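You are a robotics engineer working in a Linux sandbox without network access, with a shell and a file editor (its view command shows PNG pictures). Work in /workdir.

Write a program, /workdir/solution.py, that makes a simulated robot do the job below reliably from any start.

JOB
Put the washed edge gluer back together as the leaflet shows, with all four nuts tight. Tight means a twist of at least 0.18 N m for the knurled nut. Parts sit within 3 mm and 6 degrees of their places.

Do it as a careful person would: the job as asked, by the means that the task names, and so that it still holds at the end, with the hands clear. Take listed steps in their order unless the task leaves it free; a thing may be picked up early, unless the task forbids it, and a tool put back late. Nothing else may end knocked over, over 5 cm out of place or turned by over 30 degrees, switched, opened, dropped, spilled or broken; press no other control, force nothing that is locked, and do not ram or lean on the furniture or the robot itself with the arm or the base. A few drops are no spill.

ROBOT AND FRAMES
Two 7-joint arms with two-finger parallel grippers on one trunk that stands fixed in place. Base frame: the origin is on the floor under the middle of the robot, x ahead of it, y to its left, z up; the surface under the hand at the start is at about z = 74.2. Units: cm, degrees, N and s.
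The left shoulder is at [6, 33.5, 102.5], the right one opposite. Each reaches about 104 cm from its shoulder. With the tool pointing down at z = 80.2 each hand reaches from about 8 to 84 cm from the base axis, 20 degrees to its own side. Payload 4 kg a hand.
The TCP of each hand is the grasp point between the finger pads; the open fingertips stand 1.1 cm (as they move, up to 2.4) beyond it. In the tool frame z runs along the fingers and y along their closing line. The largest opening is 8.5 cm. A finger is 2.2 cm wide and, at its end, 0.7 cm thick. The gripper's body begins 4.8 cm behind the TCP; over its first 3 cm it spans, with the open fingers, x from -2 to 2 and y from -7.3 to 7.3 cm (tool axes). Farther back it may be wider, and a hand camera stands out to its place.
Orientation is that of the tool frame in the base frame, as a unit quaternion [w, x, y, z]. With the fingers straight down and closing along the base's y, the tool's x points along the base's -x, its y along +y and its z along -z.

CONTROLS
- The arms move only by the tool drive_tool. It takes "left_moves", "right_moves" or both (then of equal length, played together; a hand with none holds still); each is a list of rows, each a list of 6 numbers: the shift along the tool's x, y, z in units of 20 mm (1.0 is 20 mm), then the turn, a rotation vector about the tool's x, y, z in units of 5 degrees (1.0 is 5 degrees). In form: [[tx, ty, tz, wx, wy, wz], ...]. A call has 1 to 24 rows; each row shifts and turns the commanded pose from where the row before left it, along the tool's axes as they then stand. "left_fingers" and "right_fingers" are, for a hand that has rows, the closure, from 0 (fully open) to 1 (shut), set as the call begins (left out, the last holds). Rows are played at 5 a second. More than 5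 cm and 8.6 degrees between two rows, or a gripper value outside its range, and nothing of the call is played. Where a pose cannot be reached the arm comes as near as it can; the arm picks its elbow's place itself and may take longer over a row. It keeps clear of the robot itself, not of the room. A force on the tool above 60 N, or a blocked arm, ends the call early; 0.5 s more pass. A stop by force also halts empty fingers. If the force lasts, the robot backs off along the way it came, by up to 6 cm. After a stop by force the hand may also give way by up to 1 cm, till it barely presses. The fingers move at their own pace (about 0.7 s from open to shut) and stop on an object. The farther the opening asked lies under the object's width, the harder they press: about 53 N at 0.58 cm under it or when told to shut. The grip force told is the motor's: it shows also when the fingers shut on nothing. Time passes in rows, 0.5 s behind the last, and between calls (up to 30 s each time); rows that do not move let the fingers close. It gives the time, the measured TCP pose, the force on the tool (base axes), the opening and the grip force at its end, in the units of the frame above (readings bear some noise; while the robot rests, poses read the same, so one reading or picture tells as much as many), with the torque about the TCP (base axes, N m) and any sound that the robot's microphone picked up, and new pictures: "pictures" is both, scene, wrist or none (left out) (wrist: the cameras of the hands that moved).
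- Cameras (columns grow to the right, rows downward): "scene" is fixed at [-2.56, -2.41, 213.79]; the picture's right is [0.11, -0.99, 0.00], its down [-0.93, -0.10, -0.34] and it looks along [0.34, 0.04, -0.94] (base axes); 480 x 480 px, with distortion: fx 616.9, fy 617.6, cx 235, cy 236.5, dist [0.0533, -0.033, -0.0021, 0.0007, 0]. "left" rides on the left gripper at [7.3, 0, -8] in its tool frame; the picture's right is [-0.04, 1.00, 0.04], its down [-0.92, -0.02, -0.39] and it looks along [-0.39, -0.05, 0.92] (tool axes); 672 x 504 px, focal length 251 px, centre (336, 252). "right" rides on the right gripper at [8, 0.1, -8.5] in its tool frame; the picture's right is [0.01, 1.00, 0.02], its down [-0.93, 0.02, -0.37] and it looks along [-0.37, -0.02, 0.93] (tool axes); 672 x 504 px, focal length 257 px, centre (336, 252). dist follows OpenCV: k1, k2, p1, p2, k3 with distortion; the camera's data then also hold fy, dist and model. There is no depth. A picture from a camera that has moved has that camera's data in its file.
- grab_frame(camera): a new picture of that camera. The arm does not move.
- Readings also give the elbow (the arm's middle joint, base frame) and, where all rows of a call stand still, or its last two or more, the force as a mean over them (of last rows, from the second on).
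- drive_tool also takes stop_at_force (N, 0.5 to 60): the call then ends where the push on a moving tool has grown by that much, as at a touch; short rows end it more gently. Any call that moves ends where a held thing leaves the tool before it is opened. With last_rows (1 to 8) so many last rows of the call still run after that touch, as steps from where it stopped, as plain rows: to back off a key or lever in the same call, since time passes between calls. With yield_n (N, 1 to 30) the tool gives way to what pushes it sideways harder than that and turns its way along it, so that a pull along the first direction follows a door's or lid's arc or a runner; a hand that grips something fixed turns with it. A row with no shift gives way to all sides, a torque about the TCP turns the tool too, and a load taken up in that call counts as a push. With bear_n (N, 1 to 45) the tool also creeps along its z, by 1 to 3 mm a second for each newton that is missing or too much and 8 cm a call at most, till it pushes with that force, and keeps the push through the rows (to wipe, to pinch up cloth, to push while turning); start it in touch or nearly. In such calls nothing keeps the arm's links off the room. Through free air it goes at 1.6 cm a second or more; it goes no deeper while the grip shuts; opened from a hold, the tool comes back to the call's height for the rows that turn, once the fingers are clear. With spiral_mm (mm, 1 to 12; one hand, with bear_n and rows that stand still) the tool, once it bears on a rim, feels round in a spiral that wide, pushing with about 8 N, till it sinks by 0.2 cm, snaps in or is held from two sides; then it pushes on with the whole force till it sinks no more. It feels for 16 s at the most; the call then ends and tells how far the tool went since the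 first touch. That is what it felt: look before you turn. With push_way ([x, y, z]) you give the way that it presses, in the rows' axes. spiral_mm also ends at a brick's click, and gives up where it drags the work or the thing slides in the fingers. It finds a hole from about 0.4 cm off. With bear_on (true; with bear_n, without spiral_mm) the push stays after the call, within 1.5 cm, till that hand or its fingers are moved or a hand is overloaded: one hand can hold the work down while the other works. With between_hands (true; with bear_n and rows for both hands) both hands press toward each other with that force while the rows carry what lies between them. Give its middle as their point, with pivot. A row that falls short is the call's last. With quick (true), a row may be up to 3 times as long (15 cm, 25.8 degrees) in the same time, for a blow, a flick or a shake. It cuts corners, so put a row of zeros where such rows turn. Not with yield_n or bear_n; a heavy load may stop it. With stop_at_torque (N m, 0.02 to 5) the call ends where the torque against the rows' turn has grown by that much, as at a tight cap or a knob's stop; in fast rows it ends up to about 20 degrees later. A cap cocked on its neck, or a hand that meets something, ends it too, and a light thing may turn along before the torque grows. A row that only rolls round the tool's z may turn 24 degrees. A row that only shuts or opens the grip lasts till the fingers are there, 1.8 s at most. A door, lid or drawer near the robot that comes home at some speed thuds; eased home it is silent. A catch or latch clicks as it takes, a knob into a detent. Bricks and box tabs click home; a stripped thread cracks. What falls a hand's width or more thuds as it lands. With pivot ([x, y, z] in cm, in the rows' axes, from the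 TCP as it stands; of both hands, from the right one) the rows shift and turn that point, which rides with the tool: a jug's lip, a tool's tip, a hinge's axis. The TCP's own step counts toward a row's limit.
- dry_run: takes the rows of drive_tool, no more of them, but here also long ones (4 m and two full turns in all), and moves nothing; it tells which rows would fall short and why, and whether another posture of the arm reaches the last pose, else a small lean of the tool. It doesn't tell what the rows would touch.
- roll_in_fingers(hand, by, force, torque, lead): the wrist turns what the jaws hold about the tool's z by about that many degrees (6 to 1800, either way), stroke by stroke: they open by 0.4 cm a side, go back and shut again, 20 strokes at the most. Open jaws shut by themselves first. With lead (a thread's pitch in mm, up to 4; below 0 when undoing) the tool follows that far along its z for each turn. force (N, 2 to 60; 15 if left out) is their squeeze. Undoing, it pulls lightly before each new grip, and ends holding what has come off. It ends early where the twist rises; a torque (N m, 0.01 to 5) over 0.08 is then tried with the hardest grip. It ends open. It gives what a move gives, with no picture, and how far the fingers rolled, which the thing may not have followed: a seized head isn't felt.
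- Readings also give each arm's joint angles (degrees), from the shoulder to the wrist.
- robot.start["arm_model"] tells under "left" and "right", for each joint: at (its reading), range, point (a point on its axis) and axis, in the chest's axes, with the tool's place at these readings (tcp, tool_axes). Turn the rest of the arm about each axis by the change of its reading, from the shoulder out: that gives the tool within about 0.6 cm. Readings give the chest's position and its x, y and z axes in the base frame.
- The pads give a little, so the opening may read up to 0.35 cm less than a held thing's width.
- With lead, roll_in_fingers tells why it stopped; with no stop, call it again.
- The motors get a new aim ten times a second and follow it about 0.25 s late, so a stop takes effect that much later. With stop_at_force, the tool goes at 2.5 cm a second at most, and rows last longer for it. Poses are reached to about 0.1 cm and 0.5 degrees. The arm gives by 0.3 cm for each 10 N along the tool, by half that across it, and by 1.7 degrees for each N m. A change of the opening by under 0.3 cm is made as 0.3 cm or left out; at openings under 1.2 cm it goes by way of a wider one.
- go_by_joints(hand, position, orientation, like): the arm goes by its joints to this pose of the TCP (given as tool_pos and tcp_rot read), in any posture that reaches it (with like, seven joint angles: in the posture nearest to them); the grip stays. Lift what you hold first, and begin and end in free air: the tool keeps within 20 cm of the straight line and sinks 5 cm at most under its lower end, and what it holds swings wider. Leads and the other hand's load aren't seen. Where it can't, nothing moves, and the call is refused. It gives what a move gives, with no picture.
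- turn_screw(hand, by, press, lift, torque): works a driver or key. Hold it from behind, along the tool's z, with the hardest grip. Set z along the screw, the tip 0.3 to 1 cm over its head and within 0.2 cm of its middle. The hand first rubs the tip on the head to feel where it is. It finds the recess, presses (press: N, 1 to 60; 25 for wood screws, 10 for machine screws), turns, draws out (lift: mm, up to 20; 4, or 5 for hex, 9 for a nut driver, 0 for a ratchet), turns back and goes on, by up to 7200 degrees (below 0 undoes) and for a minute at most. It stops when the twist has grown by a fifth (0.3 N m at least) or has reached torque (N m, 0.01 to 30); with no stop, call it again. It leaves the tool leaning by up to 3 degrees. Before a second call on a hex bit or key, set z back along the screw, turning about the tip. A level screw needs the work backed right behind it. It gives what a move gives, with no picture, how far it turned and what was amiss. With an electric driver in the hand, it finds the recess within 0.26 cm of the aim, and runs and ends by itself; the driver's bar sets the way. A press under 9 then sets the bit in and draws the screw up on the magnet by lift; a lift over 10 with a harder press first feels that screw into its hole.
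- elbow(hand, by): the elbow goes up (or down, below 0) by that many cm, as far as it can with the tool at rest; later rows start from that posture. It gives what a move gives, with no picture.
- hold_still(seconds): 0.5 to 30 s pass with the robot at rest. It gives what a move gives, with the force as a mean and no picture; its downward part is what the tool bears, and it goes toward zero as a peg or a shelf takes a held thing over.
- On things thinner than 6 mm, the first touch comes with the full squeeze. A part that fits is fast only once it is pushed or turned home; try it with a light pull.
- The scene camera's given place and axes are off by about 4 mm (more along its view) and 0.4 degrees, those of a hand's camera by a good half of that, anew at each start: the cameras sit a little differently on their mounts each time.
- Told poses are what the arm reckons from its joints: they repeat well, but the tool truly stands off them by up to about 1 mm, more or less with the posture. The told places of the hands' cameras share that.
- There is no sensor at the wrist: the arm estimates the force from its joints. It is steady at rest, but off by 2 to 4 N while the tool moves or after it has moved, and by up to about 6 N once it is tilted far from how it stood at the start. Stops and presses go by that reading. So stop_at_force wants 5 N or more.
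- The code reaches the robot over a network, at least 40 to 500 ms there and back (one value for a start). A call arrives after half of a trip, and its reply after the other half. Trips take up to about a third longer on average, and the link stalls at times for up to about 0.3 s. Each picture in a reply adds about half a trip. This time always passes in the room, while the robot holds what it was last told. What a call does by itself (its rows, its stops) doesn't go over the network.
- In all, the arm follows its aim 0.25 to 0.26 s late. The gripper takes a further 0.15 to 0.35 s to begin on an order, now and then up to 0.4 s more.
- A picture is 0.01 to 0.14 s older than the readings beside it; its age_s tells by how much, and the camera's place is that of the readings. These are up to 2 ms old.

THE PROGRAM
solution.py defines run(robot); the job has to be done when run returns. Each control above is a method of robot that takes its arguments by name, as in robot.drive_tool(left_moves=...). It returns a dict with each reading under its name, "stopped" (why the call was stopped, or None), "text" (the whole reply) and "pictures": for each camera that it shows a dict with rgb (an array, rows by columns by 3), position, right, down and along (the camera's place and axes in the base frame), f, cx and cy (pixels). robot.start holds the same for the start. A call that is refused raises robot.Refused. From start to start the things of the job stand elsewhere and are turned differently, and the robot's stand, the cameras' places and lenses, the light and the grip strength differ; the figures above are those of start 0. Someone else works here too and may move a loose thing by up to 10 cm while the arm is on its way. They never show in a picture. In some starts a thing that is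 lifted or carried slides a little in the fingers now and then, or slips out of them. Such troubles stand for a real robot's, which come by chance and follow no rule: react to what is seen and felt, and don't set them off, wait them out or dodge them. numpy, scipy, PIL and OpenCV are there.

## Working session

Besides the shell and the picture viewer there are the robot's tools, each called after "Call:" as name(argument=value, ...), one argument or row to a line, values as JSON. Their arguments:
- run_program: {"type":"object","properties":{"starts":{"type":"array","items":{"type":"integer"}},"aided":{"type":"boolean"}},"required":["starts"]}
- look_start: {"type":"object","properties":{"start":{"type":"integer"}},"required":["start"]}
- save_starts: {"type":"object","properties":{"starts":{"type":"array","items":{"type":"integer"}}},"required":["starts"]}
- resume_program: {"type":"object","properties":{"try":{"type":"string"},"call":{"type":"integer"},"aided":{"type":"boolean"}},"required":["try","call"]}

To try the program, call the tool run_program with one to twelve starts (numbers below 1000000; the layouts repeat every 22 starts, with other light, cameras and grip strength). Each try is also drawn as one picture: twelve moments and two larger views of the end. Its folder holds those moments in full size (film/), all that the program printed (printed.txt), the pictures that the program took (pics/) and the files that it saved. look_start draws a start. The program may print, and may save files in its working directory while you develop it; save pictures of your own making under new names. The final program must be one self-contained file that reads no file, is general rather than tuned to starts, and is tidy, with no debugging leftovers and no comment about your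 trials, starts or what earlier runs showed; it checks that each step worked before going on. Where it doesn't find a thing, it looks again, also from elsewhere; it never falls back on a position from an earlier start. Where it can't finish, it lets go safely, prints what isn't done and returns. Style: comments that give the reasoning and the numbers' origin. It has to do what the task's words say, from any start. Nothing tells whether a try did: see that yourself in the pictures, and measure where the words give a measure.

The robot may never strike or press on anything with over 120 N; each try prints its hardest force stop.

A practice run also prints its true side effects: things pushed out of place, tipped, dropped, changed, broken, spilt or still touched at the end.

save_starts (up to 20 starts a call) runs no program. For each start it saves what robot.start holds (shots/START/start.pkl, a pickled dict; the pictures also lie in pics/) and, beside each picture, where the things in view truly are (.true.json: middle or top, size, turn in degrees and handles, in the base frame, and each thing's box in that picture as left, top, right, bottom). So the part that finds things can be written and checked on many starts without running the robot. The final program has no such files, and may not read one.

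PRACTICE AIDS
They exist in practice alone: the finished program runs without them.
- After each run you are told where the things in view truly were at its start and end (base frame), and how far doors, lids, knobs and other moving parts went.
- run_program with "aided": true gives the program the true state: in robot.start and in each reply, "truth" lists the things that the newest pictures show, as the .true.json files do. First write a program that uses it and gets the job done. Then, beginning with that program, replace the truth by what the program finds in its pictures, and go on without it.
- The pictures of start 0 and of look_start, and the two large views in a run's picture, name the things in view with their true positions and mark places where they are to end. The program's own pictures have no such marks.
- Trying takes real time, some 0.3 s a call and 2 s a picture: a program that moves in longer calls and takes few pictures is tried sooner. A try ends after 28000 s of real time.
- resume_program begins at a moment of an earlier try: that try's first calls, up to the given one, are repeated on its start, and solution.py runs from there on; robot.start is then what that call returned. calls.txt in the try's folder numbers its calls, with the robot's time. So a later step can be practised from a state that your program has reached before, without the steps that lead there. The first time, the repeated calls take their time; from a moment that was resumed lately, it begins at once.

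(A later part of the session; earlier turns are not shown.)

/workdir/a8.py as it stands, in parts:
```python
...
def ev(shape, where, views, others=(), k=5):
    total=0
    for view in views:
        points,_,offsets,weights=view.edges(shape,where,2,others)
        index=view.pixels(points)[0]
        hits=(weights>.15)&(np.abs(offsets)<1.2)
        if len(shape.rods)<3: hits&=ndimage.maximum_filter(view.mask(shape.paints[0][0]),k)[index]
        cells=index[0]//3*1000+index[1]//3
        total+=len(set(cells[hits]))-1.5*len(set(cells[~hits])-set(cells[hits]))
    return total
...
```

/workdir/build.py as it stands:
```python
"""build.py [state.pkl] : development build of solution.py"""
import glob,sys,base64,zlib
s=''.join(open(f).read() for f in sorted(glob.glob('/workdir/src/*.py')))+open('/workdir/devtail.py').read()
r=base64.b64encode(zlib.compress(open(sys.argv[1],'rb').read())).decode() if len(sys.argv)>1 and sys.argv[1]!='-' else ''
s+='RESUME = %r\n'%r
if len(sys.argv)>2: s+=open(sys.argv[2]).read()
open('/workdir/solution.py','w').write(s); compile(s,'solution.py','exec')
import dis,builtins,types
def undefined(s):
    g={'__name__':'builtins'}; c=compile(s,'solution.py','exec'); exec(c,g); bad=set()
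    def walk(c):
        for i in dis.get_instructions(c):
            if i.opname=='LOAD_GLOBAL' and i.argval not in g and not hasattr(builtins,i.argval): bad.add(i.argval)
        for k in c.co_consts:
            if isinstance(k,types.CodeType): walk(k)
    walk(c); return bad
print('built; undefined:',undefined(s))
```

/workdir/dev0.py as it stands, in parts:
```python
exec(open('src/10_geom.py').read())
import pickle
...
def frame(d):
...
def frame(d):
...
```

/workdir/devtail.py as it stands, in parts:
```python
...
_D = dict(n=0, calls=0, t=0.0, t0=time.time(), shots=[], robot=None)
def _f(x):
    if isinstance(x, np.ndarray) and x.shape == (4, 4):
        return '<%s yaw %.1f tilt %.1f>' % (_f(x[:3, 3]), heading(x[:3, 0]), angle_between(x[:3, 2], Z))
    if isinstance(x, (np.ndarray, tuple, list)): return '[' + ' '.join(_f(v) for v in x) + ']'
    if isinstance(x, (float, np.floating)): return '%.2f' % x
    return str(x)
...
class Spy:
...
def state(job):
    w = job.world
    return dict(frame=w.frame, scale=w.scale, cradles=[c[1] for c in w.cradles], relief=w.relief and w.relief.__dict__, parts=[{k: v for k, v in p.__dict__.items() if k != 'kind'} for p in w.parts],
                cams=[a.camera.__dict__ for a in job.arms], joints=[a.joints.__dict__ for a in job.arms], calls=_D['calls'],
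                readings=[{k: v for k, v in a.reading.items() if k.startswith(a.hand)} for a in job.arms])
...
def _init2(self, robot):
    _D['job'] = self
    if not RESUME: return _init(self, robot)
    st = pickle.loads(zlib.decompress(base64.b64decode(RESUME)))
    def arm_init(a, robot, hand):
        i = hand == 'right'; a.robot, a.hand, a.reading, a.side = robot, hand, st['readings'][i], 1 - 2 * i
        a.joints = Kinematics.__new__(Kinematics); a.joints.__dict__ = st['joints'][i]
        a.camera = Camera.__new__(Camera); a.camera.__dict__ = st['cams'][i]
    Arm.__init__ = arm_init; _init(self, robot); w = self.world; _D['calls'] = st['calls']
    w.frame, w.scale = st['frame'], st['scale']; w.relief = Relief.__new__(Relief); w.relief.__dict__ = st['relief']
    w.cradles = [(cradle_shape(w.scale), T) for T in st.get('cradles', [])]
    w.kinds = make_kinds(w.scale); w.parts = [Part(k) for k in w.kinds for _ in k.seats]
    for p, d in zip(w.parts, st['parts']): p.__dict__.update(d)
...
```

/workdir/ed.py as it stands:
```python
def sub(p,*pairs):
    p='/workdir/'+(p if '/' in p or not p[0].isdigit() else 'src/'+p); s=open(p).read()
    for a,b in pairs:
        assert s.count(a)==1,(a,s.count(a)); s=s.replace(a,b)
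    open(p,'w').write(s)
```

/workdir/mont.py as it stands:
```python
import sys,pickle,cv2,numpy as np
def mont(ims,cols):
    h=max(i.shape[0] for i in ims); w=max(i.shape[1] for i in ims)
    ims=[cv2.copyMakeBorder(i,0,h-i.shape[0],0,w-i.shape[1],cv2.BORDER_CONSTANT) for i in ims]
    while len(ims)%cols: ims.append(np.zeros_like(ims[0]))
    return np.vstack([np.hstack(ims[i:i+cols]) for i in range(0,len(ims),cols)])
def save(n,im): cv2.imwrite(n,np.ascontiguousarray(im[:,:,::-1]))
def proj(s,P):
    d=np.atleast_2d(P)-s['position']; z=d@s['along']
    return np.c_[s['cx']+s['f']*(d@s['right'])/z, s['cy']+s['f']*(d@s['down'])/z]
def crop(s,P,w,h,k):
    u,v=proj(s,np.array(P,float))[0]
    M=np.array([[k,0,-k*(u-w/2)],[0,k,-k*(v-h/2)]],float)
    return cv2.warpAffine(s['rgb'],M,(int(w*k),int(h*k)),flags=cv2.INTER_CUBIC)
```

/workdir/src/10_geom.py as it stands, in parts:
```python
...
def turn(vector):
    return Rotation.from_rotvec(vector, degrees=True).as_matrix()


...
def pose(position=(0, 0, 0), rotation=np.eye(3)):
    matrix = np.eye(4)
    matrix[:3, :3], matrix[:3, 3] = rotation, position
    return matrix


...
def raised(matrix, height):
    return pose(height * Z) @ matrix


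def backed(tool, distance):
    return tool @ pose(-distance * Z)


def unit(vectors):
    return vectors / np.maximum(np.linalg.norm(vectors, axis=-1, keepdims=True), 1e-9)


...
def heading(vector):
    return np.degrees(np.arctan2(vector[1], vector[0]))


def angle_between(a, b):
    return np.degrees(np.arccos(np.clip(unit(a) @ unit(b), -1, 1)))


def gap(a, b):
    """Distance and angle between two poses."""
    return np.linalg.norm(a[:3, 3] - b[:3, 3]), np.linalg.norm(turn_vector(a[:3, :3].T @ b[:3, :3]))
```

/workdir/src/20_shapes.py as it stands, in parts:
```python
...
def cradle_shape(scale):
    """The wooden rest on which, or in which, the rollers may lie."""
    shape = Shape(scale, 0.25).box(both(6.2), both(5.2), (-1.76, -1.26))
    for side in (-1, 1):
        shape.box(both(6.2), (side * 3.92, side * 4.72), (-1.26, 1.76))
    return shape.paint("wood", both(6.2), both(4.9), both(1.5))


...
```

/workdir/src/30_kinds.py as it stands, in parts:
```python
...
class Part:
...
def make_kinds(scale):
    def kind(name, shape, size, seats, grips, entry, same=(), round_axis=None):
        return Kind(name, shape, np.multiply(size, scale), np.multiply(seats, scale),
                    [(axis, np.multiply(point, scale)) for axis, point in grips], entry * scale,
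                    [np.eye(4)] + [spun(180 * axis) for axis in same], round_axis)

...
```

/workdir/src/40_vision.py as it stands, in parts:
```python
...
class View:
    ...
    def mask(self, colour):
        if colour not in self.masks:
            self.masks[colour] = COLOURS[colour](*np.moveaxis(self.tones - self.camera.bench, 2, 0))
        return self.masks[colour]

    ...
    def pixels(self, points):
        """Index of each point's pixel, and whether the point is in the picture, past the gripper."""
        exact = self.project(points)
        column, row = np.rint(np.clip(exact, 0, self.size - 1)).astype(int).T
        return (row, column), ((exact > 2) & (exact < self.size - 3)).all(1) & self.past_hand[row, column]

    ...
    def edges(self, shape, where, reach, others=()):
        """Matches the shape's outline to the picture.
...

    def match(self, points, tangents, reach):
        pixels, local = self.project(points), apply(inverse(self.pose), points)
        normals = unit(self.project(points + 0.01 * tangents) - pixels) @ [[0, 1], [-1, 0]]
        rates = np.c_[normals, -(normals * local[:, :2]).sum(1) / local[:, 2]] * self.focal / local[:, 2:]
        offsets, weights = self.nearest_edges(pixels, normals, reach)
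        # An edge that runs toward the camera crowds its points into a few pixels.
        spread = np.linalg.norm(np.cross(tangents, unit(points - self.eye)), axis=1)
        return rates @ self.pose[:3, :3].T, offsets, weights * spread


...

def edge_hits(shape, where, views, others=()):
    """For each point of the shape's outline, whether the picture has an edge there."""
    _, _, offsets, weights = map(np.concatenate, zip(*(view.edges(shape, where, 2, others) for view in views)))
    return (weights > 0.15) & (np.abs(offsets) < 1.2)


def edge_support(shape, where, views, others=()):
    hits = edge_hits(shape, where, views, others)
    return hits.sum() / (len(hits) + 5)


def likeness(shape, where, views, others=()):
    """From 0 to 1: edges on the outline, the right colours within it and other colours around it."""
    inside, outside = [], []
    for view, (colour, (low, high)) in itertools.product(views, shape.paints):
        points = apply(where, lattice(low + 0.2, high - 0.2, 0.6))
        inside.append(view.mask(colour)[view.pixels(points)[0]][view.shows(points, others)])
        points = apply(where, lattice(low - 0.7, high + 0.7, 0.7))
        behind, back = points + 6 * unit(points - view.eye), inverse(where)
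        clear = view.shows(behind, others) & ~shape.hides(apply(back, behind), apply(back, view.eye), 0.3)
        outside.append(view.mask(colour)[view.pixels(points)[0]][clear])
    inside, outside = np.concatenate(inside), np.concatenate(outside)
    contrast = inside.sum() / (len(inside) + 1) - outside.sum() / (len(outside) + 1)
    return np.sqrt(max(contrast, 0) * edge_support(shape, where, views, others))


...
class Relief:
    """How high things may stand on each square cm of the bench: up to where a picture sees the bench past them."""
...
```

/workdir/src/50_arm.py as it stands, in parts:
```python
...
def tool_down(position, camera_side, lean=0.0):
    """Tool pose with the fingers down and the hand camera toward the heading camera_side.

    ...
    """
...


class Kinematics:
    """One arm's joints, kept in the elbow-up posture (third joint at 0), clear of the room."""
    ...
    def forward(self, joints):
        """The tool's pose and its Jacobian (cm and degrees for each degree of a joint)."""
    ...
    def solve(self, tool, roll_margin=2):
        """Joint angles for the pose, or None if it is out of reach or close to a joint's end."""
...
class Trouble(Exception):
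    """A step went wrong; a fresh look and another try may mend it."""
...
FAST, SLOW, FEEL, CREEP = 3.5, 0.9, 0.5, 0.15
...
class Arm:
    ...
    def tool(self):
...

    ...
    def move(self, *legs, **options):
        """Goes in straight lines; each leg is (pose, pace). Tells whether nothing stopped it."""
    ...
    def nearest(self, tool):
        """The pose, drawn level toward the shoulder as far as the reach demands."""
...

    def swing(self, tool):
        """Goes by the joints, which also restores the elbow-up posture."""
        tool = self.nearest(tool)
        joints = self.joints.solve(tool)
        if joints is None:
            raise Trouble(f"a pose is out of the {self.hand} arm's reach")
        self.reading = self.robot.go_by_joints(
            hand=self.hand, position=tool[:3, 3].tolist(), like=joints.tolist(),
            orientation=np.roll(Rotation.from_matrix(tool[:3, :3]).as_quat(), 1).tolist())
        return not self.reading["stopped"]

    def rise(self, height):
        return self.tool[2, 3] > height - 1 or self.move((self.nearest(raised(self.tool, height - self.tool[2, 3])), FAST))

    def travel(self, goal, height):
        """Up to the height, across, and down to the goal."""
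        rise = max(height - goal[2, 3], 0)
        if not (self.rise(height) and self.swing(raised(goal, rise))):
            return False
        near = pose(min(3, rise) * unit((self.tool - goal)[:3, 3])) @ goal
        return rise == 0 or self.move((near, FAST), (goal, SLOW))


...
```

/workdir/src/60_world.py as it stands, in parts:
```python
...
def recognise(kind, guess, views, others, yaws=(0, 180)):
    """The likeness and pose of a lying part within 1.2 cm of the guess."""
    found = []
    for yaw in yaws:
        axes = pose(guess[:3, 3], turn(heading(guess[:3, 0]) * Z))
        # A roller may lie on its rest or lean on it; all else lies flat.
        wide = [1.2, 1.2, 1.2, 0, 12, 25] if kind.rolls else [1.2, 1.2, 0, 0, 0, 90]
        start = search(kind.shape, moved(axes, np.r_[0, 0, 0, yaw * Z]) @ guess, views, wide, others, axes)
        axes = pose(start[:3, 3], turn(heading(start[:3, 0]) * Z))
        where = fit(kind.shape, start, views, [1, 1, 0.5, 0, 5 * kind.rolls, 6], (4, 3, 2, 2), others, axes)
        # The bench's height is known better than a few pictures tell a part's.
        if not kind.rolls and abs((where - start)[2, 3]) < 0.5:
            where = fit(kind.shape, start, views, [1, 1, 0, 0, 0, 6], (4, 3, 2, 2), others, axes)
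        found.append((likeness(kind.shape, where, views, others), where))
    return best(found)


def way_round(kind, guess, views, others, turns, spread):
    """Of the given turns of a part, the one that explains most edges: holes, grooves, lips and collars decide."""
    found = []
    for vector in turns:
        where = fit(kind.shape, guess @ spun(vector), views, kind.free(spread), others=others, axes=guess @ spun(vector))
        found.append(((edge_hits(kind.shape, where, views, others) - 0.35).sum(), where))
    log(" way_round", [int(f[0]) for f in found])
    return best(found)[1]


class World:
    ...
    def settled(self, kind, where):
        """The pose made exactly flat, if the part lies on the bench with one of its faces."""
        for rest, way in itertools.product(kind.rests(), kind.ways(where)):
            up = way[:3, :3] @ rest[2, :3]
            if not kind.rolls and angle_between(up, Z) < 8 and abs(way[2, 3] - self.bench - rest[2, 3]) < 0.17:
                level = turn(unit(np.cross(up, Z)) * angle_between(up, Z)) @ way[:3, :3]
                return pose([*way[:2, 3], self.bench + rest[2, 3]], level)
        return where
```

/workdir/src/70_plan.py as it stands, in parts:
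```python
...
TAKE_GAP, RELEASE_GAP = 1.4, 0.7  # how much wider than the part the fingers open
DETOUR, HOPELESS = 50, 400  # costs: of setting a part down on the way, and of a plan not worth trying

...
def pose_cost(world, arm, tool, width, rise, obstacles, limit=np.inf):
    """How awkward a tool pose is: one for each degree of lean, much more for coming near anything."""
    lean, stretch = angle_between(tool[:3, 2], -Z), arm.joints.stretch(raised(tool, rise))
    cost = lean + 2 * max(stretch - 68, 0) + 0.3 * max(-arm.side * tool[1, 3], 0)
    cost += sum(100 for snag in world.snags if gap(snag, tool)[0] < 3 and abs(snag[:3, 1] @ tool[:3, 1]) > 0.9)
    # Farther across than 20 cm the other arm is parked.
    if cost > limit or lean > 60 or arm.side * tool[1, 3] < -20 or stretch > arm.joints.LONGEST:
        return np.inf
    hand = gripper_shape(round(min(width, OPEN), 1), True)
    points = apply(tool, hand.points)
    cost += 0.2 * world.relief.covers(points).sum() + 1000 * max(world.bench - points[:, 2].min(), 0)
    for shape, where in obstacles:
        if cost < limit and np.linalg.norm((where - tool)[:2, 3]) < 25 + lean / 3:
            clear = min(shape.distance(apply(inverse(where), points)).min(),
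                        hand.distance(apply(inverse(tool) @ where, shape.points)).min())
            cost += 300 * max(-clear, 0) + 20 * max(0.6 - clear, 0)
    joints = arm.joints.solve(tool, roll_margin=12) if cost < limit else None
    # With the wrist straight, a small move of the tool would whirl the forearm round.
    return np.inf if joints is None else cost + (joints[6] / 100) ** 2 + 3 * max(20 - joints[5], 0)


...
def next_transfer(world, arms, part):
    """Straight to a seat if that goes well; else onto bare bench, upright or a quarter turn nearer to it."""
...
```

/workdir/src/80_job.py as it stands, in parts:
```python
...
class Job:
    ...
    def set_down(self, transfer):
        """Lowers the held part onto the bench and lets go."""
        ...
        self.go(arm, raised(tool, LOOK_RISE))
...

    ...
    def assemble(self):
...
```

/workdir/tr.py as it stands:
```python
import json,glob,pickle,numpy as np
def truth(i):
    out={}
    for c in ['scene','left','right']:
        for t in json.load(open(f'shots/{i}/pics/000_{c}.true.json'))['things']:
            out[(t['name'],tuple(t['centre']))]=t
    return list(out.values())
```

```bash
cd /workdir && sed -i 's/if len(shape.rods)<3: hits/if 0: hits/' a8.py && python a8.py | grep -i "wiper"
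```

```text
runs/015_start12 [('roller', [31, -94]), ('wiper', [120, 62]), ('table', [134, 98])]
runs/015_start13 [('roller', [178, -12]), ('wiper', [128, 117]), ('table', [123, 84])]
runs/015_start14 [('roller', [202, -10]), ('wiper', [124, 96]), ('wiper', [131, 90]), ('wiper', [127, 107]), ('wiper', [125, 95])]
     glue wiper [192, 201, 126, 317, 45, 77, 42, 13]
     glue wiper [216, 168, 148, 330, 73, 105, 71, 43]
     glue wiper [197, 145, 136, 336, 51, 89, 127, 23]
     glue wiper [183, 202, 130, 327, 39, 95, 101, 50]
     glue wiper [169, 208, 126, 328, -4, 67, 116, 21]
runs/015_start15 [('roller', [106, -109]), ('wiper', [136, 85]), ('wiper', [102, 41]), ('wiper', [126, 61]), ('table', [154, 115])]
     glue wiper [252, 308, 196, 342, -5, 2, 174, 83]
runs/015_start3 [('roller', [113, -27]), ('wiper', [134, 65]), ('table', [90, 53])]
runs/015_start5 [('roller', [74, -66]), ('wiper', [133, 102]), ('wiper', [126, 106]), ('wiper', [135, 107]), ('wiper', [132, 103])]
     glue wiper [155, 218, 218, 278, 23, 73, 27, 30]
     glue wiper [207, 208, 224, 268, 29, -5, 27, 14]
     glue wiper [170, 204, 222, 267, 19, 52, 31, 23]
     glue wiper [171, 215, 196, 269, 35, 59, 32, 10]
     glue wiper [168, 203, 231, 270, 32, -11, 31, 14]
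runs/015_start6 [('roller', [130, 1]), ('wiper', [128, 63]), ('table', [140, 101])]
runs/015_start7 [('roller', [177, 40]), ('wiper', [117, 81]), ('table', [125, 80]), ('table', [120, 81]), ('table', [101, 64])]
runs/015_start8 [('roller', [153, 53]), ('wiper', [106, 95]), ('table', [123, 83])]
runs/015_start9 [('roller', [142, 65]), ('wiper', [136, 121]), ('table', [129, 93])]
```

```bash
cd /workdir && cp -r src src_015 && python - <<'EOF'
from ed import sub
sub('40_vision.py',
('''def edge_hits(shape, where, views, others=()):
    """For each point of the shape's outline, whether the picture has an edge there."""
    _, _, offsets, weights = map(np.concatenate, zip(*(view.edges(shape, where, 2, others) for view in views)))
    return (weights > 0.15) & (np.abs(offsets) < 1.2)


def edge_support(shape, where, views, others=()):
    hits = edge_hits(shape, where, views, others)
    return hits.sum() / (len(hits) + 5)
''','''def edge_support(shape, where, views, others=()):
    """The share of the shape's outline that lies on edges."""
    hits = np.concatenate([view.hits(shape, where, others)[1] for view in views])
    return hits.sum() / (len(hits) + 5)


def evidence(shape, where, views, others, colour=None):
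    """How much outline lies on edges, next to the colour if one is given, less how much does not."""
    total = 0
    for view in views:
        points, hits = view.hits(shape, where, others)
        row, column = view.pixels(points)[0]
        if colour:
            hits &= ndimage.maximum_filter(view.mask(colour), 5)[row, column]
        # Counted in cells of 3 pixels, so edges that fall together count once.
        cells = row // 3 + 1j * (column // 3)
        total += len(set(cells[hits])) - 1.5 * len(set(cells) - set(cells[hits]))
    return total
'''),
('''    def match(self, points, tangents, reach):
''','''    def hits(self, shape, where, others):
        """The points of the shape's outline, and whether the picture has an edge at each."""
        points, _, offsets, weights = self.edges(shape, where, 2, others)
        return points, (weights > 0.15) & (np.abs(offsets) < 1.2)

    def match(self, points, tangents, reach):
'''))
sub('60_world.py',
('''        found.append(((edge_hits(kind.shape, where, views, others) - 0.35).sum(), where))
''','''        found.append((evidence(kind.shape, where, views, others, colour), where))
'''),
('''    found = []
    for vector in turns:
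''','''    found, colour = [], None if kind.rolls else kind.shape.paints[0][0]
    for vector in turns:
'''),
('''                level = turn(unit(np.cross(up, Z)) * angle_between(up, Z)) @ way[:3, :3]
                return pose([*way[:2, 3], self.bench + rest[2, 3]], level)
''','''                return pose([*way[:2, 3], self.bench + rest[2, 3]], turn(turn_between(up, Z)) @ way[:3, :3])
'''))
sub('10_geom.py',
('''def gap(a, b):
''','''def turn_between(a, b):
    return unit(np.cross(a, b)) * angle_between(a, b)


def gap(a, b):
'''))
sub('50_arm.py',
('''    def swing(self, tool):
''','''    def aloft(self, tool, height):
        """The pose lifted to the height, and righted as far as it takes to keep the wrist well bent."""
        place, righting = [*tool[:2, 3], max(tool[2, 3], height)], turn_between(tool[:3, 2], -Z)
        for share in np.linspace(0, 1, 5):
            lifted = self.nearest(pose(place, turn(share * righting) @ tool[:3, :3]))
            joints = self.joints.solve(lifted)
            if joints is not None and joints[5] > 35:
                break
        return lifted

    def swing(self, tool):
'''),
('''        if joints is None:
            raise Trouble(f"a pose is out of the {self.hand} arm's reach")
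        self.reading = self.robot.go_by_joints(
            hand=self.hand, position=tool[:3, 3].tolist(), like=joints.tolist(),
            orientation=np.roll(Rotation.from_matrix(tool[:3, :3]).as_quat(), 1).tolist())
        return not self.reading["stopped"]

    def rise(self, height):
        return self.tool[2, 3] > height - 1 or self.move((self.nearest(raised(self.tool, height - self.tool[2, 3])), FAST))
''','''        for _ in range(0 if joints is None else 3):
            try:
                self.reading = self.robot.go_by_joints(
                    hand=self.hand, position=tool[:3, 3].tolist(), like=joints.tolist(),
                    orientation=np.roll(Rotation.from_matrix(tool[:3, :3]).as_quat(), 1).tolist())
                return not self.reading["stopped"]
            except self.robot.Refused:
                # There is no way from this posture: right the hand, nearer to the middle of its reach.
                middle = (self.tool[:3, 3] + (48, 25 * self.side, self.tool[2, 3])) / 2
                if not self.move((self.nearest(tool_down(middle, heading(self.tool[:3, 0]))), FAST)):
                    return False
        raise Trouble(f"a pose is out of the {self.hand} arm's reach")

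    def rise(self, height):
        return self.tool[2, 3] > height - 1 or self.move((self.aloft(self.tool, height), FAST))
'''),
('''        rise = max(height - goal[2, 3], 0)
        if not (self.rise(height) and self.swing(raised(goal, rise))):
            return False
''','''        rise = max(height - goal[2, 3], 0)
        if not (self.rise(height) and self.swing(self.aloft(goal, height))):
            return False
'''))
EOF
cat > x1.py <<'EOF'
def run(robot):
    robot=Spy(robot); job=Job(robot); arm=job.arms[1]; arm.reading=robot.start
    part=[p for p in job.world.parts if p.kind.name=='feed table'][0]
    part.pose=pose([54.57,-16.89,73.40],turn(-175.9*Z)@turn(180*X))
    t=next_transfer(job.world,job.arms,part)
    print(t.cost,t.arm.hand,_f(t.hold),_f(t.goal),_f(t.start@t.hold),_f(arm.tool))
    goal=raised(t.goal@t.hold,8)
    print(arm.reading['right_joint angles'])
    print(arm.swing(raised(goal,job.high-goal[2,3])),_D['calls'],arm.reading['right_joint angles'])
    print(arm.travel(raised(t.start@t.hold,8),job.high),_D['calls'],arm.reading['right_joint angles'])
    print(arm.rise(job.high),_D['calls'],arm.reading['right_joint angles'])
    print(arm.travel(goal,job.high),_D['calls'],arm.reading['right_joint angles'])
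    job.held=t; job.set_down(t)
    try: job.assemble()
    except Exception: print(traceback.format_exc())
    pickle.dump((_D['shots'], state(_D['job'])), open('end.pkl', 'wb'))
EOF
python build.py runs/015_start15/state_588.pkl x1.py
```

```text
built; undefined: set()
```

Call:
resume_program(
  try="015_start15",
  call=618,
  aided=true,
)

```text
start 15: the program crashed; ended at 2141 s after 0 calls; force stops 0; side effects: gluer feed is still touched; picture: runs/016_start15/film.png
truly, at the start (base frame, cm): gluer frame middle [57.6, 8.4, 78.1], turned -92.0 degrees; glue pan middle [35.2, 20.0, 74.4], turned -176.0 degrees; glue roller middle [38.5, 31.6, 75.2], turned -13.0 degrees; pressure roller middle [60.2, 27.4, 76.1], turned -89.0 degrees; bearing block middle [36.7, 6.4, 74.7], turned 96.0 degrees; bearing cap middle [57.9, -27.9, 73.7], turned -34.0 degrees; bearing block middle [58.8, -13.3, 74.7], turned -51.0 degrees; bearing cap middle [40.8, 13.8, 73.7], turned -85.0 degrees; glue wiper middle [72.9, -9.6, 73.8], turned -61.0 degrees; feed table middle [36.6, -6.2, 73.4], turned -91.0 degrees; delivery table middle [43.7, -18.8, 73.4], turned -158.0 degrees; side guide middle [66.5, 24.4, 73.9], turned -160.0 degrees; knurled nut middle [47.6, -8.7, 73.6], turned -105.0 degrees; knurled nut middle [40.0, -34.4, 73.6], turned 4.0 degrees; knurled nut middle [65.7, -8.1, 73.6], turned 68.0 degrees; knurled nut middle [76.6, -28.1, 73.6], turned 179.0 degrees
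truly, at the end (base frame, cm): gluer frame middle [57.6, 8.4, 78.1], turned -92.0 degrees; glue pan middle [57.6, 8.4, 75.7], turned 88.0 degrees; glue roller middle [57.6, 7.7, 77.8], turned -92.0 degrees; pressure roller middle [57.7, 8.5, 81.2], turned -92.0 degrees; bearing block middle [57.9, 14.3, 79.5], turned -92.0 degrees; bearing cap middle [57.4, 2.5, 81.9], turned 88.0 degrees; bearing block middle [57.5, 2.5, 79.5], turned 88.0 degrees; bearing cap middle [57.9, 14.4, 81.9], turned 88.0 degrees; glue wiper middle [60.5, 8.4, 78.1], turned -92.0 degrees; feed table middle [54.5, -16.8, 97.0], turned -176.0 degrees; delivery table middle [63.8, 8.2, 79.4], turned -92.0 degrees; side guide middle [66.5, 24.4, 73.9], turned -160.0 degrees; knurled nut middle [59.9, 2.5, 83.1], turned -179.0 degrees; knurled nut middle [55.0, 2.6, 83.1], turned -66.0 degrees; knurled nut middle [60.3, 14.2, 83.1], turned -165.0 degrees; knurled nut middle [55.4, 14.4, 83.1], turned 61.0 degrees
Traceback (most recent call last):
  File "solution.py", line 1620, in run
    t=next_transfer(job.world,job.arms,part)
  File "solution.py", line 1218, in next_transfer
    raise Trouble(f"no arm can bring the {kind.name} to its seat")
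<run_path>.Trouble: no arm can bring the feed table to its seat
```

```bash
cd /workdir && cat >> lib.py <<'EOF'
def load_state(path):
    st=pickle.load(open(path,'rb'))
    if isinstance(st,tuple): st=st[1]
    w=World(); w.frame,w.scale=st['frame'],st['scale']; w.bench=w.frame[2,3]; w.relief=Relief.__new__(Relief); w.relief.__dict__=st['relief']
    w.cradles=[(cradle_shape(w.scale),T) for T in st.get('cradles',[])]
    w.kinds=make_kinds(w.scale); w.parts=[Part(k) for k in w.kinds for _ in k.seats]
    for p,d in zip(w.parts,st['parts']): p.__dict__.update(d)
    arms=[]
    for i,h in enumerate(('left','right')):
        a=Arm.__new__(Arm); a.hand,a.reading,a.side=h,st['readings'][i],1-2*i
        a.joints=Kinematics.__new__(Kinematics); a.joints.__dict__=st['joints'][i]; arms.append(a)
    return w,arms
EOF
python - <<'EOF'
from lib import *
w,arms=load_state('runs/015_start15/state_588.pkl')
part=[p for p in w.parts if p.kind.name=='feed table'][0]
part.pose=pose([54.57,-16.89,73.40],turn(-175.9*Z)@turn(180*X))
print(w.bench)
t=next_transfer(w,arms,part); print(t.cost)
EOF
grep -n "bench" devtail.py
```

```text
73.04444472479102
94.59240266054718
```

```bash
cd /workdir && python - <<'EOF'
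from ed import sub
sub('devtail.py',("w.frame, w.scale = st['frame'], st['scale'];","w.frame, w.scale = st['frame'], st['scale']; w.bench = w.frame[2, 3];"))
EOF
python build.py runs/015_start15/state_588.pkl x1.py
```

```text
built; undefined: set()
```

```bash
cd /workdir && cat tp.py | head -40; grep -h " lifted" runs/015_*/log.txt | awk '{print $6}' | tr -d ']' | sort -n | awk '{a[NR]=$1} END{print a[1],a[2],a[3],a[int(NR/2)],a[NR]}'; grep -h "FELT" runs/01[45]_*/log.txt | cut -c1-60; grep -h " plan " runs/015_*/log.txt | awk '{k=$4" "$5; print k, $6}' | sort -k1,2 -k3n | awk '{k=$1" "$2; if(k!=p) printf "\n%s:",k; p=k; printf " %d",$3}'
```

```text
"""offline planner test on the true layouts"""
from lib import *
import lib
lib.log=lambda *a,**k:None
class R: pass
class Flat:
    def covers(s,p): return np.zeros(len(p),bool)
    def bare_spots(s,r): return [np.array([x,y,s.b]) for x in range(int(25+r),75,3) for y in range(-40,40,3)]
for i in map(int,sys.argv[1:]):
    r=R(); r.start=pickle.load(open(f'shots/{i}/start.pkl','rb')); job=Job(r); w=job.world; tr=truth(i)
    fr=[t for t in tr if t['name']=='gluer frame'][0]; w.bench=fr['foot_top_z'][0]; w.scale=SC[i%22]; w.frame=pose((*fr['centre'][:2],w.bench),turn(fr['yaw']*Z))
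    w.kinds=make_kinds(w.scale); w.relief=Flat(); w.relief.b=w.bench
    w.parts=[Part(k,pose(t['centre'],turn(t['yaw']*Z))) for k in w.kinds for t in tr if t['name']==k.name]
    out=[]; t0=time.time()
    for p in w.parts:
        try:
            t=next_transfer(w,job.arms,p); s=''
            if not t.to_seat: p.pose=t.goal; s='D%s%d>'%(t.arm.hand[0],t.cost); t=next_transfer(w,job.arms,p)
            lean=180-angle_between(t.hold[:3,2],Z)
            out.append(p.kind.name.split()[1][:3]+':'+s+'%s%d'%(t.arm.hand[0],t.cost)+('/%d'%round(lean) if lean>1 else '')+('t' if t.width<2 else '')); p.seat=inverse(w.frame)@t.goal
        except Trouble as e: out.append(p.kind.name+' FAIL'); p.seat=inverse(w.frame)@w.free_seats(p.kind)[0]
    print(i,' '.join(out),'%ds'%(time.time()-t0),flush=True)
-5.30 -4.80 -4.80 -1.30 2.10
c128 363s  FELT [-0.03 0.03 0.07] [3.30 3.10 4.70] {"right j
c192 505s  FELT [-0.04 -0.30 -0.22] [2.30 0.40 1.80] {"right
c101 301s  FELT [0.03 0.02 0.08] [-1.80 -1.10 0.80] {"left j
c174 494s  FELT [0.02 -0.01 0.10] [1.20 -1.20 -4.20] {"right
c217 590s  FELT [0.08 -0.26 0.57] [-0.90 -2.10 -0.50] {"righ
c222 604s  FELT [-0.03 -0.29 0.63] [0.80 -1.00 -0.90] {"righ
c227 617s  FELT [0.02 -0.36 -0.37] [0.50 0.50 -1.20] {"right
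c248 670s  FELT [0.09 -0.25 -0.22] [1.90 0.50 0.40] {"right 
c192 459s  FELT [0.04 -0.21 -0.27] [2.00 -1.40 0.30] {"right
c213 499s  FELT [0.09 -0.20 -0.18] [-0.10 -1.50 -0.20] {"rig
c211 509s  FELT [-0.05 0.14 -0.21] [0.00 -1.10 1.80] {"right
c232 553s  FELT [-0.27 0.22 -0.25] [0.50 -0.20 2.50] {"right
c149 370s  FELT [0.04 -0.01 0.02] [0.20 -0.20 -3.10] {"right
c192 459s  FELT [-0.03 -0.29 -0.29] [-0.40 -0.90 1.40] {"rig
c213 511s  FELT [-0.00 -0.23 -0.18] [0.00 -0.40 -0.20] {"rig
c184 436s  FELT [0.01 -0.21 -0.20] [1.50 0.10 2.10] {"right 
c206 482s  FELT [-0.03 0.08 0.77] [-0.60 -0.10 -1.10] {"left
c211 494s  FELT [-0.31 0.04 0.65] [-1.10 -0.80 0.50] {"left 
c216 505s  FELT [-0.06 0.15 0.71] [-0.70 0.60 -0.40] {"left 
c248 585s  FELT [-0.06 0.14 0.09] [-2.80 -3.90 7.00] {"left 
c120 313s  FELT [0.07 0.07 0.07] [1.40 -1.60 -1.80] {"right 
c163 419s  FELT [0.26 -0.14 0.42] [5.50 0.60 8.40] {"left jo
c168 445s  FELT [0.04 0.11 -0.00] [-0.90 2.00 9.90] {"left j
c190 500s  FELT [-0.01 0.18 0.13] [0.90 -1.60 2.10] {"right 
c163 452s  FELT [0.06 -0.05 0.39] [-5.60 0.60 7.70] {"left j
c189 528s  FELT [0.04 0.04 0.04] [0.20 0.10 7.60] {"right jo
c211 586s  FELT [0.08 0.17 0.10] [1.70 -0.80 2.60] {"left jo
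c120 311s  FELT [0.02 -0.04 0.01] [-1.60 0.90 -3.10] {"right
c204 498s  FELT [-0.04 -0.01 -0.01] [6.90 -1.70 6.70] {"righ
c99 250s  FELT [-0.19 -0.75 -0.07] [1.60 1.80 -0.20] {"left 
c198 484s  FELT [0.06 0.05 0.06] [-0.20 1.00 -3.00] {"left j
c328 801s  FELT [-0.05 -0.09 -0.03] [-0.90 0.20 0.20] {"righ
c358 883s  FELT [0.04 0.16 -0.03] [-1.20 -0.80 0.30] {"left 
c183 432s  FELT [0.06 0.02 -0.07] [-1.50 0.60 0.20] {"left j
c204 477s  FELT [0.03 -0.00 0.15] [0.90 -0.90 1.20] {"left j
c184 468s  FELT [-0.05 0.03 0.10] [2.00 -0.50 1.40] {"right 
c205 516s  FELT [-0.09 -0.10 -0.05] [0.90 -1.90 1.10] {"righ
c216 604s  FELT [0.05 0.01 0.02] [-0.10 -0.30 -0.40] {"left 
c650 2342s  FELT [-0.03 -0.10 0.35] [2.50 -0.60 5.80] {"left
c214 544s  FELT [-0.02 0.06 0.04] [2.30 -0.20 9.20] {"right 
c100 291s  FELT [0.07 -0.06 0.10] [0.10 0.90 -1.00] {"right 
c121 337s  FELT [-0.02 0.06 -0.02] [1.20 0.20 -2.00] {"right
c142 383s  FELT [-0.03 0.03 0.06] [1.30 0.30 -3.00] {"right 
c185 482s  FELT [-0.04 0.19 0.18] [0.50 -0.40 -0.20] {"right
c207 540s  FELT [-0.03 0.14 0.11] [0.50 0.20 -0.70] {"left j

bearing block: 2 2 3 3 3 3 4 4 4 4 4 5 6 6 6 6 31 68 93 93 94
bearing cap: 3 3 4 4 4 4 4 5 5 5 6 6 10 15 34 58
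delivery table: 1 2 3 3 6 11 13 19
feed table: 1 1 1 2 2 2 3 5 6 7 7 94
glue pan: 4 4 4 5 5 6 6 9 10 11
glue roller: 8 10 13 13 14 15 16 17 17 25
glue wiper: 52 55 59 60 62 66 67 67 67 67 67 67 67 67 71 73 73 73 73 73 73 73 73 92 112 171
knurled nut: 0 0 0 0 0 0 0 0 0 0 0 0 0 1 1 1 1 1 1 1 1 2 2 2 2 2 2 3 7 8 8 12 13 19 22 39 40 44 49 57
pressure roller: 1 1 8 14 14 17 20 21 30
side guide: 3 3 7 7 8 11 25 30 72
```

Call:
resume_program(
  try="015_start15",
  call=618,
  aided=true,
)

```text
start 15: the program crashed; ended at 2141 s after 0 calls; force stops 0; side effects: gluer feed is still touched; picture: runs/017_start15/film.png
truly, at the start (base frame, cm): gluer frame middle [57.6, 8.4, 78.1], turned -92.0 degrees; glue pan middle [35.2, 20.0, 74.4], turned -176.0 degrees; glue roller middle [38.5, 31.6, 75.2], turned -13.0 degrees; pressure roller middle [60.2, 27.4, 76.1], turned -89.0 degrees; bearing block middle [36.7, 6.4, 74.7], turned 96.0 degrees; bearing cap middle [57.9, -27.9, 73.7], turned -34.0 degrees; bearing block middle [58.8, -13.3, 74.7], turned -51.0 degrees; bearing cap middle [40.8, 13.8, 73.7], turned -85.0 degrees; glue wiper middle [72.9, -9.6, 73.8], turned -61.0 degrees; feed table middle [36.6, -6.2, 73.4], turned -91.0 degrees; delivery table middle [43.7, -18.8, 73.4], turned -158.0 degrees; side guide middle [66.5, 24.4, 73.9], turned -160.0 degrees; knurled nut middle [47.6, -8.7, 73.6], turned -105.0 degrees; knurled nut middle [40.0, -34.4, 73.6], turned 4.0 degrees; knurled nut middle [65.7, -8.1, 73.6], turned 68.0 degrees; knurled nut middle [76.6, -28.1, 73.6], turned 179.0 degrees
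truly, at the end (base frame, cm): gluer frame middle [57.6, 8.4, 78.1], turned -92.0 degrees; glue pan middle [57.6, 8.4, 75.7], turned 88.0 degrees; glue roller middle [57.6, 7.7, 77.8], turned -92.0 degrees; pressure roller middle [57.7, 8.5, 81.2], turned -92.0 degrees; bearing block middle [57.9, 14.3, 79.5], turned -92.0 degrees; bearing cap middle [57.4, 2.5, 81.9], turned 88.0 degrees; bearing block middle [57.5, 2.5, 79.5], turned 88.0 degrees; bearing cap middle [57.9, 14.4, 81.9], turned 88.0 degrees; glue wiper middle [60.5, 8.4, 78.1], turned -92.0 degrees; feed table middle [54.5, -16.8, 97.1], turned -176.0 degrees; delivery table middle [63.8, 8.2, 79.4], turned -92.0 degrees; side guide middle [66.5, 24.4, 73.9], turned -160.0 degrees; knurled nut middle [59.9, 2.5, 83.1], turned -179.0 degrees; knurled nut middle [55.0, 2.6, 83.1], turned -66.0 degrees; knurled nut middle [60.3, 14.2, 83.1], turned -165.0 degrees; knurled nut middle [55.4, 14.4, 83.1], turned 61.0 degrees
94.59240266054718 right <[0.36 0.00 -1.78] yaw 0.0 tilt 36.0> <[40.00 -2.00 75.66] yaw -13.3 tilt 90.0> <[54.21 -16.92 75.18] yaw -175.9 tilt 144.0> <[54.06 -16.89 99.04] yaw -176.1 tilt 144.2>
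[84.8, 28.3, 81.8, 117.8, 127.9, -28.7, 30.9]
Traceback (most recent call last):
  File "solution.py", line 1624, in run
    print(arm.swing(raised(goal,job.high-goal[2,3])),_D['calls'],arm.reading['right_joint angles'])
          ~~~~~~~~~^^^^^^^^^^^^^^^^^^^^^^^^^^^^^^^^^
  File "solution.py", line 964, in swing
    raise Trouble(f"a pose is out of the {self.hand} arm's reach")
<run_path>.Trouble: a pose is out of the right arm's reach
```

```bash
cd /workdir && sed -i 's/arm.swing(raised(goal,job.high-goal\[2,3\]))/arm.swing(arm.aloft(goal,job.high))/' x1.py && python build.py runs/015_start15/state_588.pkl x1.py
```

```text
built; undefined: set()
```

Call:
resume_program(
  try="015_start15",
  call=618,
  aided=true,
)

```text
start 15: the program crashed; ended at 2147 s after 6 calls; force stops 0; side effects: gluer feed is still touched; picture: runs/018_start15/film.png
truly, at the start (base frame, cm): gluer frame middle [57.6, 8.4, 78.1], turned -92.0 degrees; glue pan middle [35.2, 20.0, 74.4], turned -176.0 degrees; glue roller middle [38.5, 31.6, 75.2], turned -13.0 degrees; pressure roller middle [60.2, 27.4, 76.1], turned -89.0 degrees; bearing block middle [36.7, 6.4, 74.7], turned 96.0 degrees; bearing cap middle [57.9, -27.9, 73.7], turned -34.0 degrees; bearing block middle [58.8, -13.3, 74.7], turned -51.0 degrees; bearing cap middle [40.8, 13.8, 73.7], turned -85.0 degrees; glue wiper middle [72.9, -9.6, 73.8], turned -61.0 degrees; feed table middle [36.6, -6.2, 73.4], turned -91.0 degrees; delivery table middle [43.7, -18.8, 73.4], turned -158.0 degrees; side guide middle [66.5, 24.4, 73.9], turned -160.0 degrees; knurled nut middle [47.6, -8.7, 73.6], turned -105.0 degrees; knurled nut middle [40.0, -34.4, 73.6], turned 4.0 degrees;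 knurled nut middle [65.7, -8.1, 73.6], turned 68.0 degrees; knurled nut middle [76.6, -28.1, 73.6], turned 179.0 degrees
truly, at the end (base frame, cm): gluer frame middle [57.6, 8.4, 78.1], turned -92.0 degrees; glue pan middle [57.6, 8.4, 75.7], turned 88.0 degrees; glue roller middle [57.6, 7.7, 77.8], turned -92.0 degrees; pressure roller middle [57.7, 8.5, 81.2], turned -92.0 degrees; bearing block middle [57.9, 14.3, 79.5], turned -92.0 degrees; bearing cap middle [57.4, 2.5, 81.9], turned 88.0 degrees; bearing block middle [57.5, 2.5, 79.5], turned 88.0 degrees; bearing cap middle [57.9, 14.4, 81.9], turned 88.0 degrees; glue wiper middle [60.5, 8.4, 78.1], turned -92.0 degrees; feed table middle [48.0, -24.0, 97.1], turned -176.0 degrees; delivery table middle [63.8, 8.2, 79.4], turned -92.0 degrees; side guide middle [66.5, 24.4, 73.9], turned -160.0 degrees; knurled nut middle [59.9, 2.5, 83.1], turned -179.0 degrees; knurled nut middle [55.0, 2.6, 83.1], turned -66.0 degrees; knurled nut middle [60.3, 14.2, 83.1], turned -165.0 degrees; knurled nut middle [55.4, 14.4, 83.1], turned 61.0 degrees
94.59240266054718 right <[0.36 0.00 -1.78] yaw 0.0 tilt 36.0> <[40.00 -2.00 75.66] yaw -13.3 tilt 90.0> <[54.21 -16.92 75.18] yaw -175.9 tilt 144.0> <[54.06 -16.89 99.04] yaw -176.1 tilt 144.2>
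[84.8, 28.3, 81.8, 117.8, 127.9, -28.7, 30.9]
Traceback (most recent call last):
  File "solution.py", line 1624, in run
    print(arm.swing(arm.aloft(goal,job.high)),_D['calls'],arm.reading['right_joint angles'])
          ~~~~~~~~~^^^^^^^^^^^^^^^^^^^^^^^^^^
  File "solution.py", line 964, in swing
    raise Trouble(f"a pose is out of the {self.hand} arm's reach")
<run_path>.Trouble: a pose is out of the right arm's reach
```

```bash
cd /workdir && python - <<'EOF'
from ed import sub
s=open('src/50_arm.py').read()
a=s.index('    def swing(self, tool):'); b=s.index('    def rise(self')
s=s[:a]+'''    def go_by_joints(self, tool, joints):
        self.reading = self.robot.go_by_joints(
            hand=self.hand, position=tool[:3, 3].tolist(), like=joints.tolist(),
            orientation=np.roll(Rotation.from_matrix(tool[:3, :3]).as_quat(), 1).tolist())
        return not self.reading["stopped"]

    def swing(self, tool):
        """Goes by the joints, which also restores the elbow-up posture."""
        tool = self.nearest(tool)
        goal = self.joints.solve(tool)
        if goal is None:
            raise Trouble(f"a pose is out of the {self.hand} arm's reach")
        try:
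            return self.go_by_joints(tool, goal)
        except self.robot.Refused:
            # The way bends too far from the straight line to be gone at once.
            steps = np.linspace(self.reading[f"{self.hand}_joint angles"], goal, 6)[1:]
            return all(self.go_by_joints(self.joints.forward(joints)[0], joints) for joints in steps)

'''+s[b:]
open('src/50_arm.py','w').write(s)
EOF
python - <<'EOF'
from lib import *
w,arms=load_state('runs/015_start15/state_588.pkl'); a=arms[1]
part=[p for p in w.parts if p.kind.name=='feed table'][0]
part.pose=pose([54.57,-16.89,73.40],turn(-175.9*Z)@turn(180*X))
t=next_transfer(w,arms,part)
g=a.aloft(t.goal@t.hold,99); j=a.joints.solve(g); print(j.round(), angle_between(g[:3,2],-Z))
for q in np.linspace([84.8, 28.3, 81.8, 117.8, 127.9, -28.7, 30.9],j,6):
    T=a.joints.forward(q)[0]; print(T[:3,3].round(),angle_between(T[:3,2],-Z).round())
for h in (0,8,16,24): print(a.joints.solve(raised(t.start@t.hold,h)), a.joints.solve(raised(t.goal@t.hold,h)))
print(a.joints.solve(backed(t.start@t.hold,8)))
EOF
python build.py runs/015_start15/state_588.pkl x1.py
```

```text
[ 25.  47.   0.  59. -25. 106. 142.] 40.50000000069733
[ 54. -17.  99.] 36.0
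[ 69. -15. 109.] 62.0
[ 73. -21. 111.] 69.0
[ 68. -24. 101.] 51.0
[ 54. -16.  92.] 21.0
[42. -2. 99.] 40.0
[ 26.05783335  46.41476328   0.         128.01889962 154.68027601  30.90220557   4.04373446] [ 22.34031832  74.29507147   0.          54.4389607  -28.44859517  98.34685741 152.65317225]
[ 26.05148328  32.95577337   0.         127.25239902 137.44070221  18.94711188  22.92840214] [ 22.3405551   66.54973944   0.          56.24365439 -29.00217925 103.55732595 149.74571846]
[ 26.00848919  21.13071652   0.         123.10224074  82.1466504   12.78916516  80.04117774] [ 22.34088146  60.17283176   0.          54.67779132 -30.20505679 110.46585576 145.64431105]
[ 25.97061743  12.07017966   0.         116.05028202  36.14783599  21.78670647 127.87180953] None
[ 29.50362488  33.56618473   0.         135.49936352 145.60344286  26.48833147  10.49370863]
built; undefined: set()
```

```bash
cd /workdir && python - <<'EOF'
from ed import sub
sub('50_arm.py',("            if joints is not None and joints[5] > 35:\n","            if joints is not None and abs(joints[4]) < 70 and joints[5] > 35:\n"))
sub('70_plan.py',
('''    # With the wrist straight, a small move of the tool would whirl the forearm round.
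    return np.inf if joints is None else cost + (joints[6] / 100) ** 2 + 3 * max(20 - joints[5], 0)
''','''    if joints is None:
        return np.inf
    # Where the wrist is straight, or has to pass through that, a small move of the tool whirls the forearm round.
    return cost + max(abs(joints[4]) - 70, 0) + 3 * max(20 - joints[5], 0) + (joints[6] / 100) ** 2
'''),
("cost += 300 * max(-clear, 0)","cost += 500 * max(-clear, 0)"),
("DETOUR, HOPELESS = 50, 400","DETOUR, HOPELESS = 50, 500"))
EOF
sed -i 's/^    t=next_transfer.*/    import pickle as P; t=best_transfer(job.world,[arm],part,[part.pose],list(job.world.bare_places(part)@part.kind.rests()[4])+list(job.world.bare_places(part)@part.kind.rests()[5]),False); t.hold=inverse(part.pose)@pose([54.21,-16.92,75.18],arm.tool[:3,:3]); t.goal=cheapest_way(job.world,part,arm,list(job.world.bare_places(part)@part.kind.rests()[4])+list(job.world.bare_places(part)@part.kind.rests()[5]),t.hold,7.8,8)[1]; t.width=7.09/' x1.py; python build.py runs/015_start15/state_588.pkl x1.py
```

```text
built; undefined: set()
```

Call:
resume_program(
  try="015_start15",
  call=618,
  aided=true,
)

```text
start 15: the program crashed; ended at 2144 s after 3 calls; force stops 0; side effects: gluer feed is still touched; picture: runs/019_start15/film.png
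truly, at the start (base frame, cm): gluer frame middle [57.6, 8.4, 78.1], turned -92.0 degrees; glue pan middle [35.2, 20.0, 74.4], turned -176.0 degrees; glue roller middle [38.5, 31.6, 75.2], turned -13.0 degrees; pressure roller middle [60.2, 27.4, 76.1], turned -89.0 degrees; bearing block middle [36.7, 6.4, 74.7], turned 96.0 degrees; bearing cap middle [57.9, -27.9, 73.7], turned -34.0 degrees; bearing block middle [58.8, -13.3, 74.7], turned -51.0 degrees; bearing cap middle [40.8, 13.8, 73.7], turned -85.0 degrees; glue wiper middle [72.9, -9.6, 73.8], turned -61.0 degrees; feed table middle [36.6, -6.2, 73.4], turned -91.0 degrees; delivery table middle [43.7, -18.8, 73.4], turned -158.0 degrees; side guide middle [66.5, 24.4, 73.9], turned -160.0 degrees; knurled nut middle [47.6, -8.7, 73.6], turned -105.0 degrees; knurled nut middle [40.0, -34.4, 73.6], turned 4.0 degrees; knurled nut middle [65.7, -8.1, 73.6], turned 68.0 degrees; knurled nut middle [76.6, -28.1, 73.6], turned 179.0 degrees
truly, at the end (base frame, cm): gluer frame middle [57.6, 8.4, 78.1], turned -92.0 degrees; glue pan middle [57.6, 8.4, 75.7], turned 88.0 degrees; glue roller middle [57.6, 7.7, 77.8], turned -92.0 degrees; pressure roller middle [57.7, 8.5, 81.2], turned -92.0 degrees; bearing block middle [57.9, 14.3, 79.5], turned -92.0 degrees; bearing cap middle [57.4, 2.5, 81.9], turned 88.0 degrees; bearing block middle [57.5, 2.5, 79.5], turned 88.0 degrees; bearing cap middle [57.9, 14.4, 81.9], turned 88.0 degrees; glue wiper middle [60.5, 8.4, 78.1], turned -92.0 degrees; feed table middle [65.3, -5.3, 105.6], turned 154.0 degrees; delivery table middle [63.8, 8.2, 79.4], turned -92.0 degrees; side guide middle [66.5, 24.4, 73.9], turned -160.0 degrees; knurled nut middle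 [59.9, 2.5, 83.1], turned -179.0 degrees; knurled nut middle [55.0, 2.6, 83.1], turned -66.0 degrees; knurled nut middle [60.3, 14.2, 83.1], turned -165.0 degrees; knurled nut middle [55.4, 14.4, 83.1], turned 61.0 degrees
on.from_matrix(tool[:3, :3]).as_quat(), 1).tolist())
        ^^^^^^^^^^^^^^^^^^^^^^^^^^^^^^^^^^^^^^^^^^^^^^^^^^^^^^^^^^^^^^^^^^^^^^^^^^^^^^
  File "solution.py", line 1580, in call
    _D['calls'] += 1; out = getattr(s.r, n)(**k); _D['t'] = out.get('time_s', _D['t']); _D['truth'] = out.get('truth') or _D.get('truth'); _D.setdefault('all', []).extend(out.get('truth') or [])
                            ~~~~~~~~~~~~~~~^^^^^
           ~~~~~~~~~~~~^^
Refused: it found no way there; nothing moved

During handling of the above exception, another exception occurred:

Traceback (most recent call last):
  File "solution.py", line 1628, in run
    print(arm.swing(arm.aloft(goal,job.high)),_D['calls'],arm.reading['right_joint angles'])
          ~~~~~~~~~^^^^^^^^^^^^^^^^^^^^^^^^^^
  File "solution.py", line 966, in swing
    return all(self.go_by_joints(self.joints.forward(joints)[0], joints) for joints in steps)
  File "solution.py", line 966, in <genexpr>
    return all(self.go_by_joints(self.joints.forward(joints)[0], joints) for joints in steps)
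               ~~~~~~~~~~~~~~~~~^^^^^^^^^^^^^^^^^^^^^^^^^^^^^^^^^^^^^^^^
  File "solution.py", line 950, in go_by_joints
    self.reading = self.robot.go_by_joints(
                   ~~~~~~~~~~~~~~~~~~~~~~~^
  File "solution.py", line 1580, in call
    _D['calls'] += 1; out = getattr(s.r, n)(**k); _D['t'] = out.get('time_s', _D['t']); _D['truth'] = out.get('truth') or _D.get('truth'); _D.setdefault('all', []).extend(out.get('truth') or [])
                            ~~~~~~~~~~~~~~~^^^^^
Refused: it found no way there; nothing moved
```

```bash
cd /workdir && cat > x2.py <<'EOF'
def run(robot):
    robot=Spy(robot); job=Job(robot); arm=job.arms[1]; arm.reading=robot.start
    J=lambda:arm.reading['right_joint angles']
    def go(tag,tool,like):
        k=dict(like=list(map(float,like))) if like is not None else {}
        try:
            arm.reading=robot.go_by_joints(hand='right',position=tool[:3,3].tolist(),orientation=np.roll(Rotation.from_matrix(tool[:3,:3]).as_quat(),1).tolist(),**k)
            print(tag,'ok',J(),arm.reading['right_tool_pos'],arm.reading['right_elbow'],arm.reading['stopped']); return True
        except robot.Refused as e: print(tag,'refused',None if like is None else np.round(like),str(e)[:30]); return False
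    home=tool_down((48,-25,99),0); goal=arm.joints.solve(home)
    print(J(),robot.start['left_tool_pos'])
    if not go('home',home,goal):
        for q in np.linspace(J(),goal,9)[1:]: go('step',arm.joints.forward(q)[0],q)
    if not go('home',home,goal):
        go('any',home,None); go('home',home,goal)
        arm.reading=robot.elbow(hand='right',by=15); print('elbow',J(),arm.reading['right_elbow']); go('home',home,goal)
EOF
python build.py runs/015_start15/state_588.pkl x2.py
```

```text
built; undefined: set()
```

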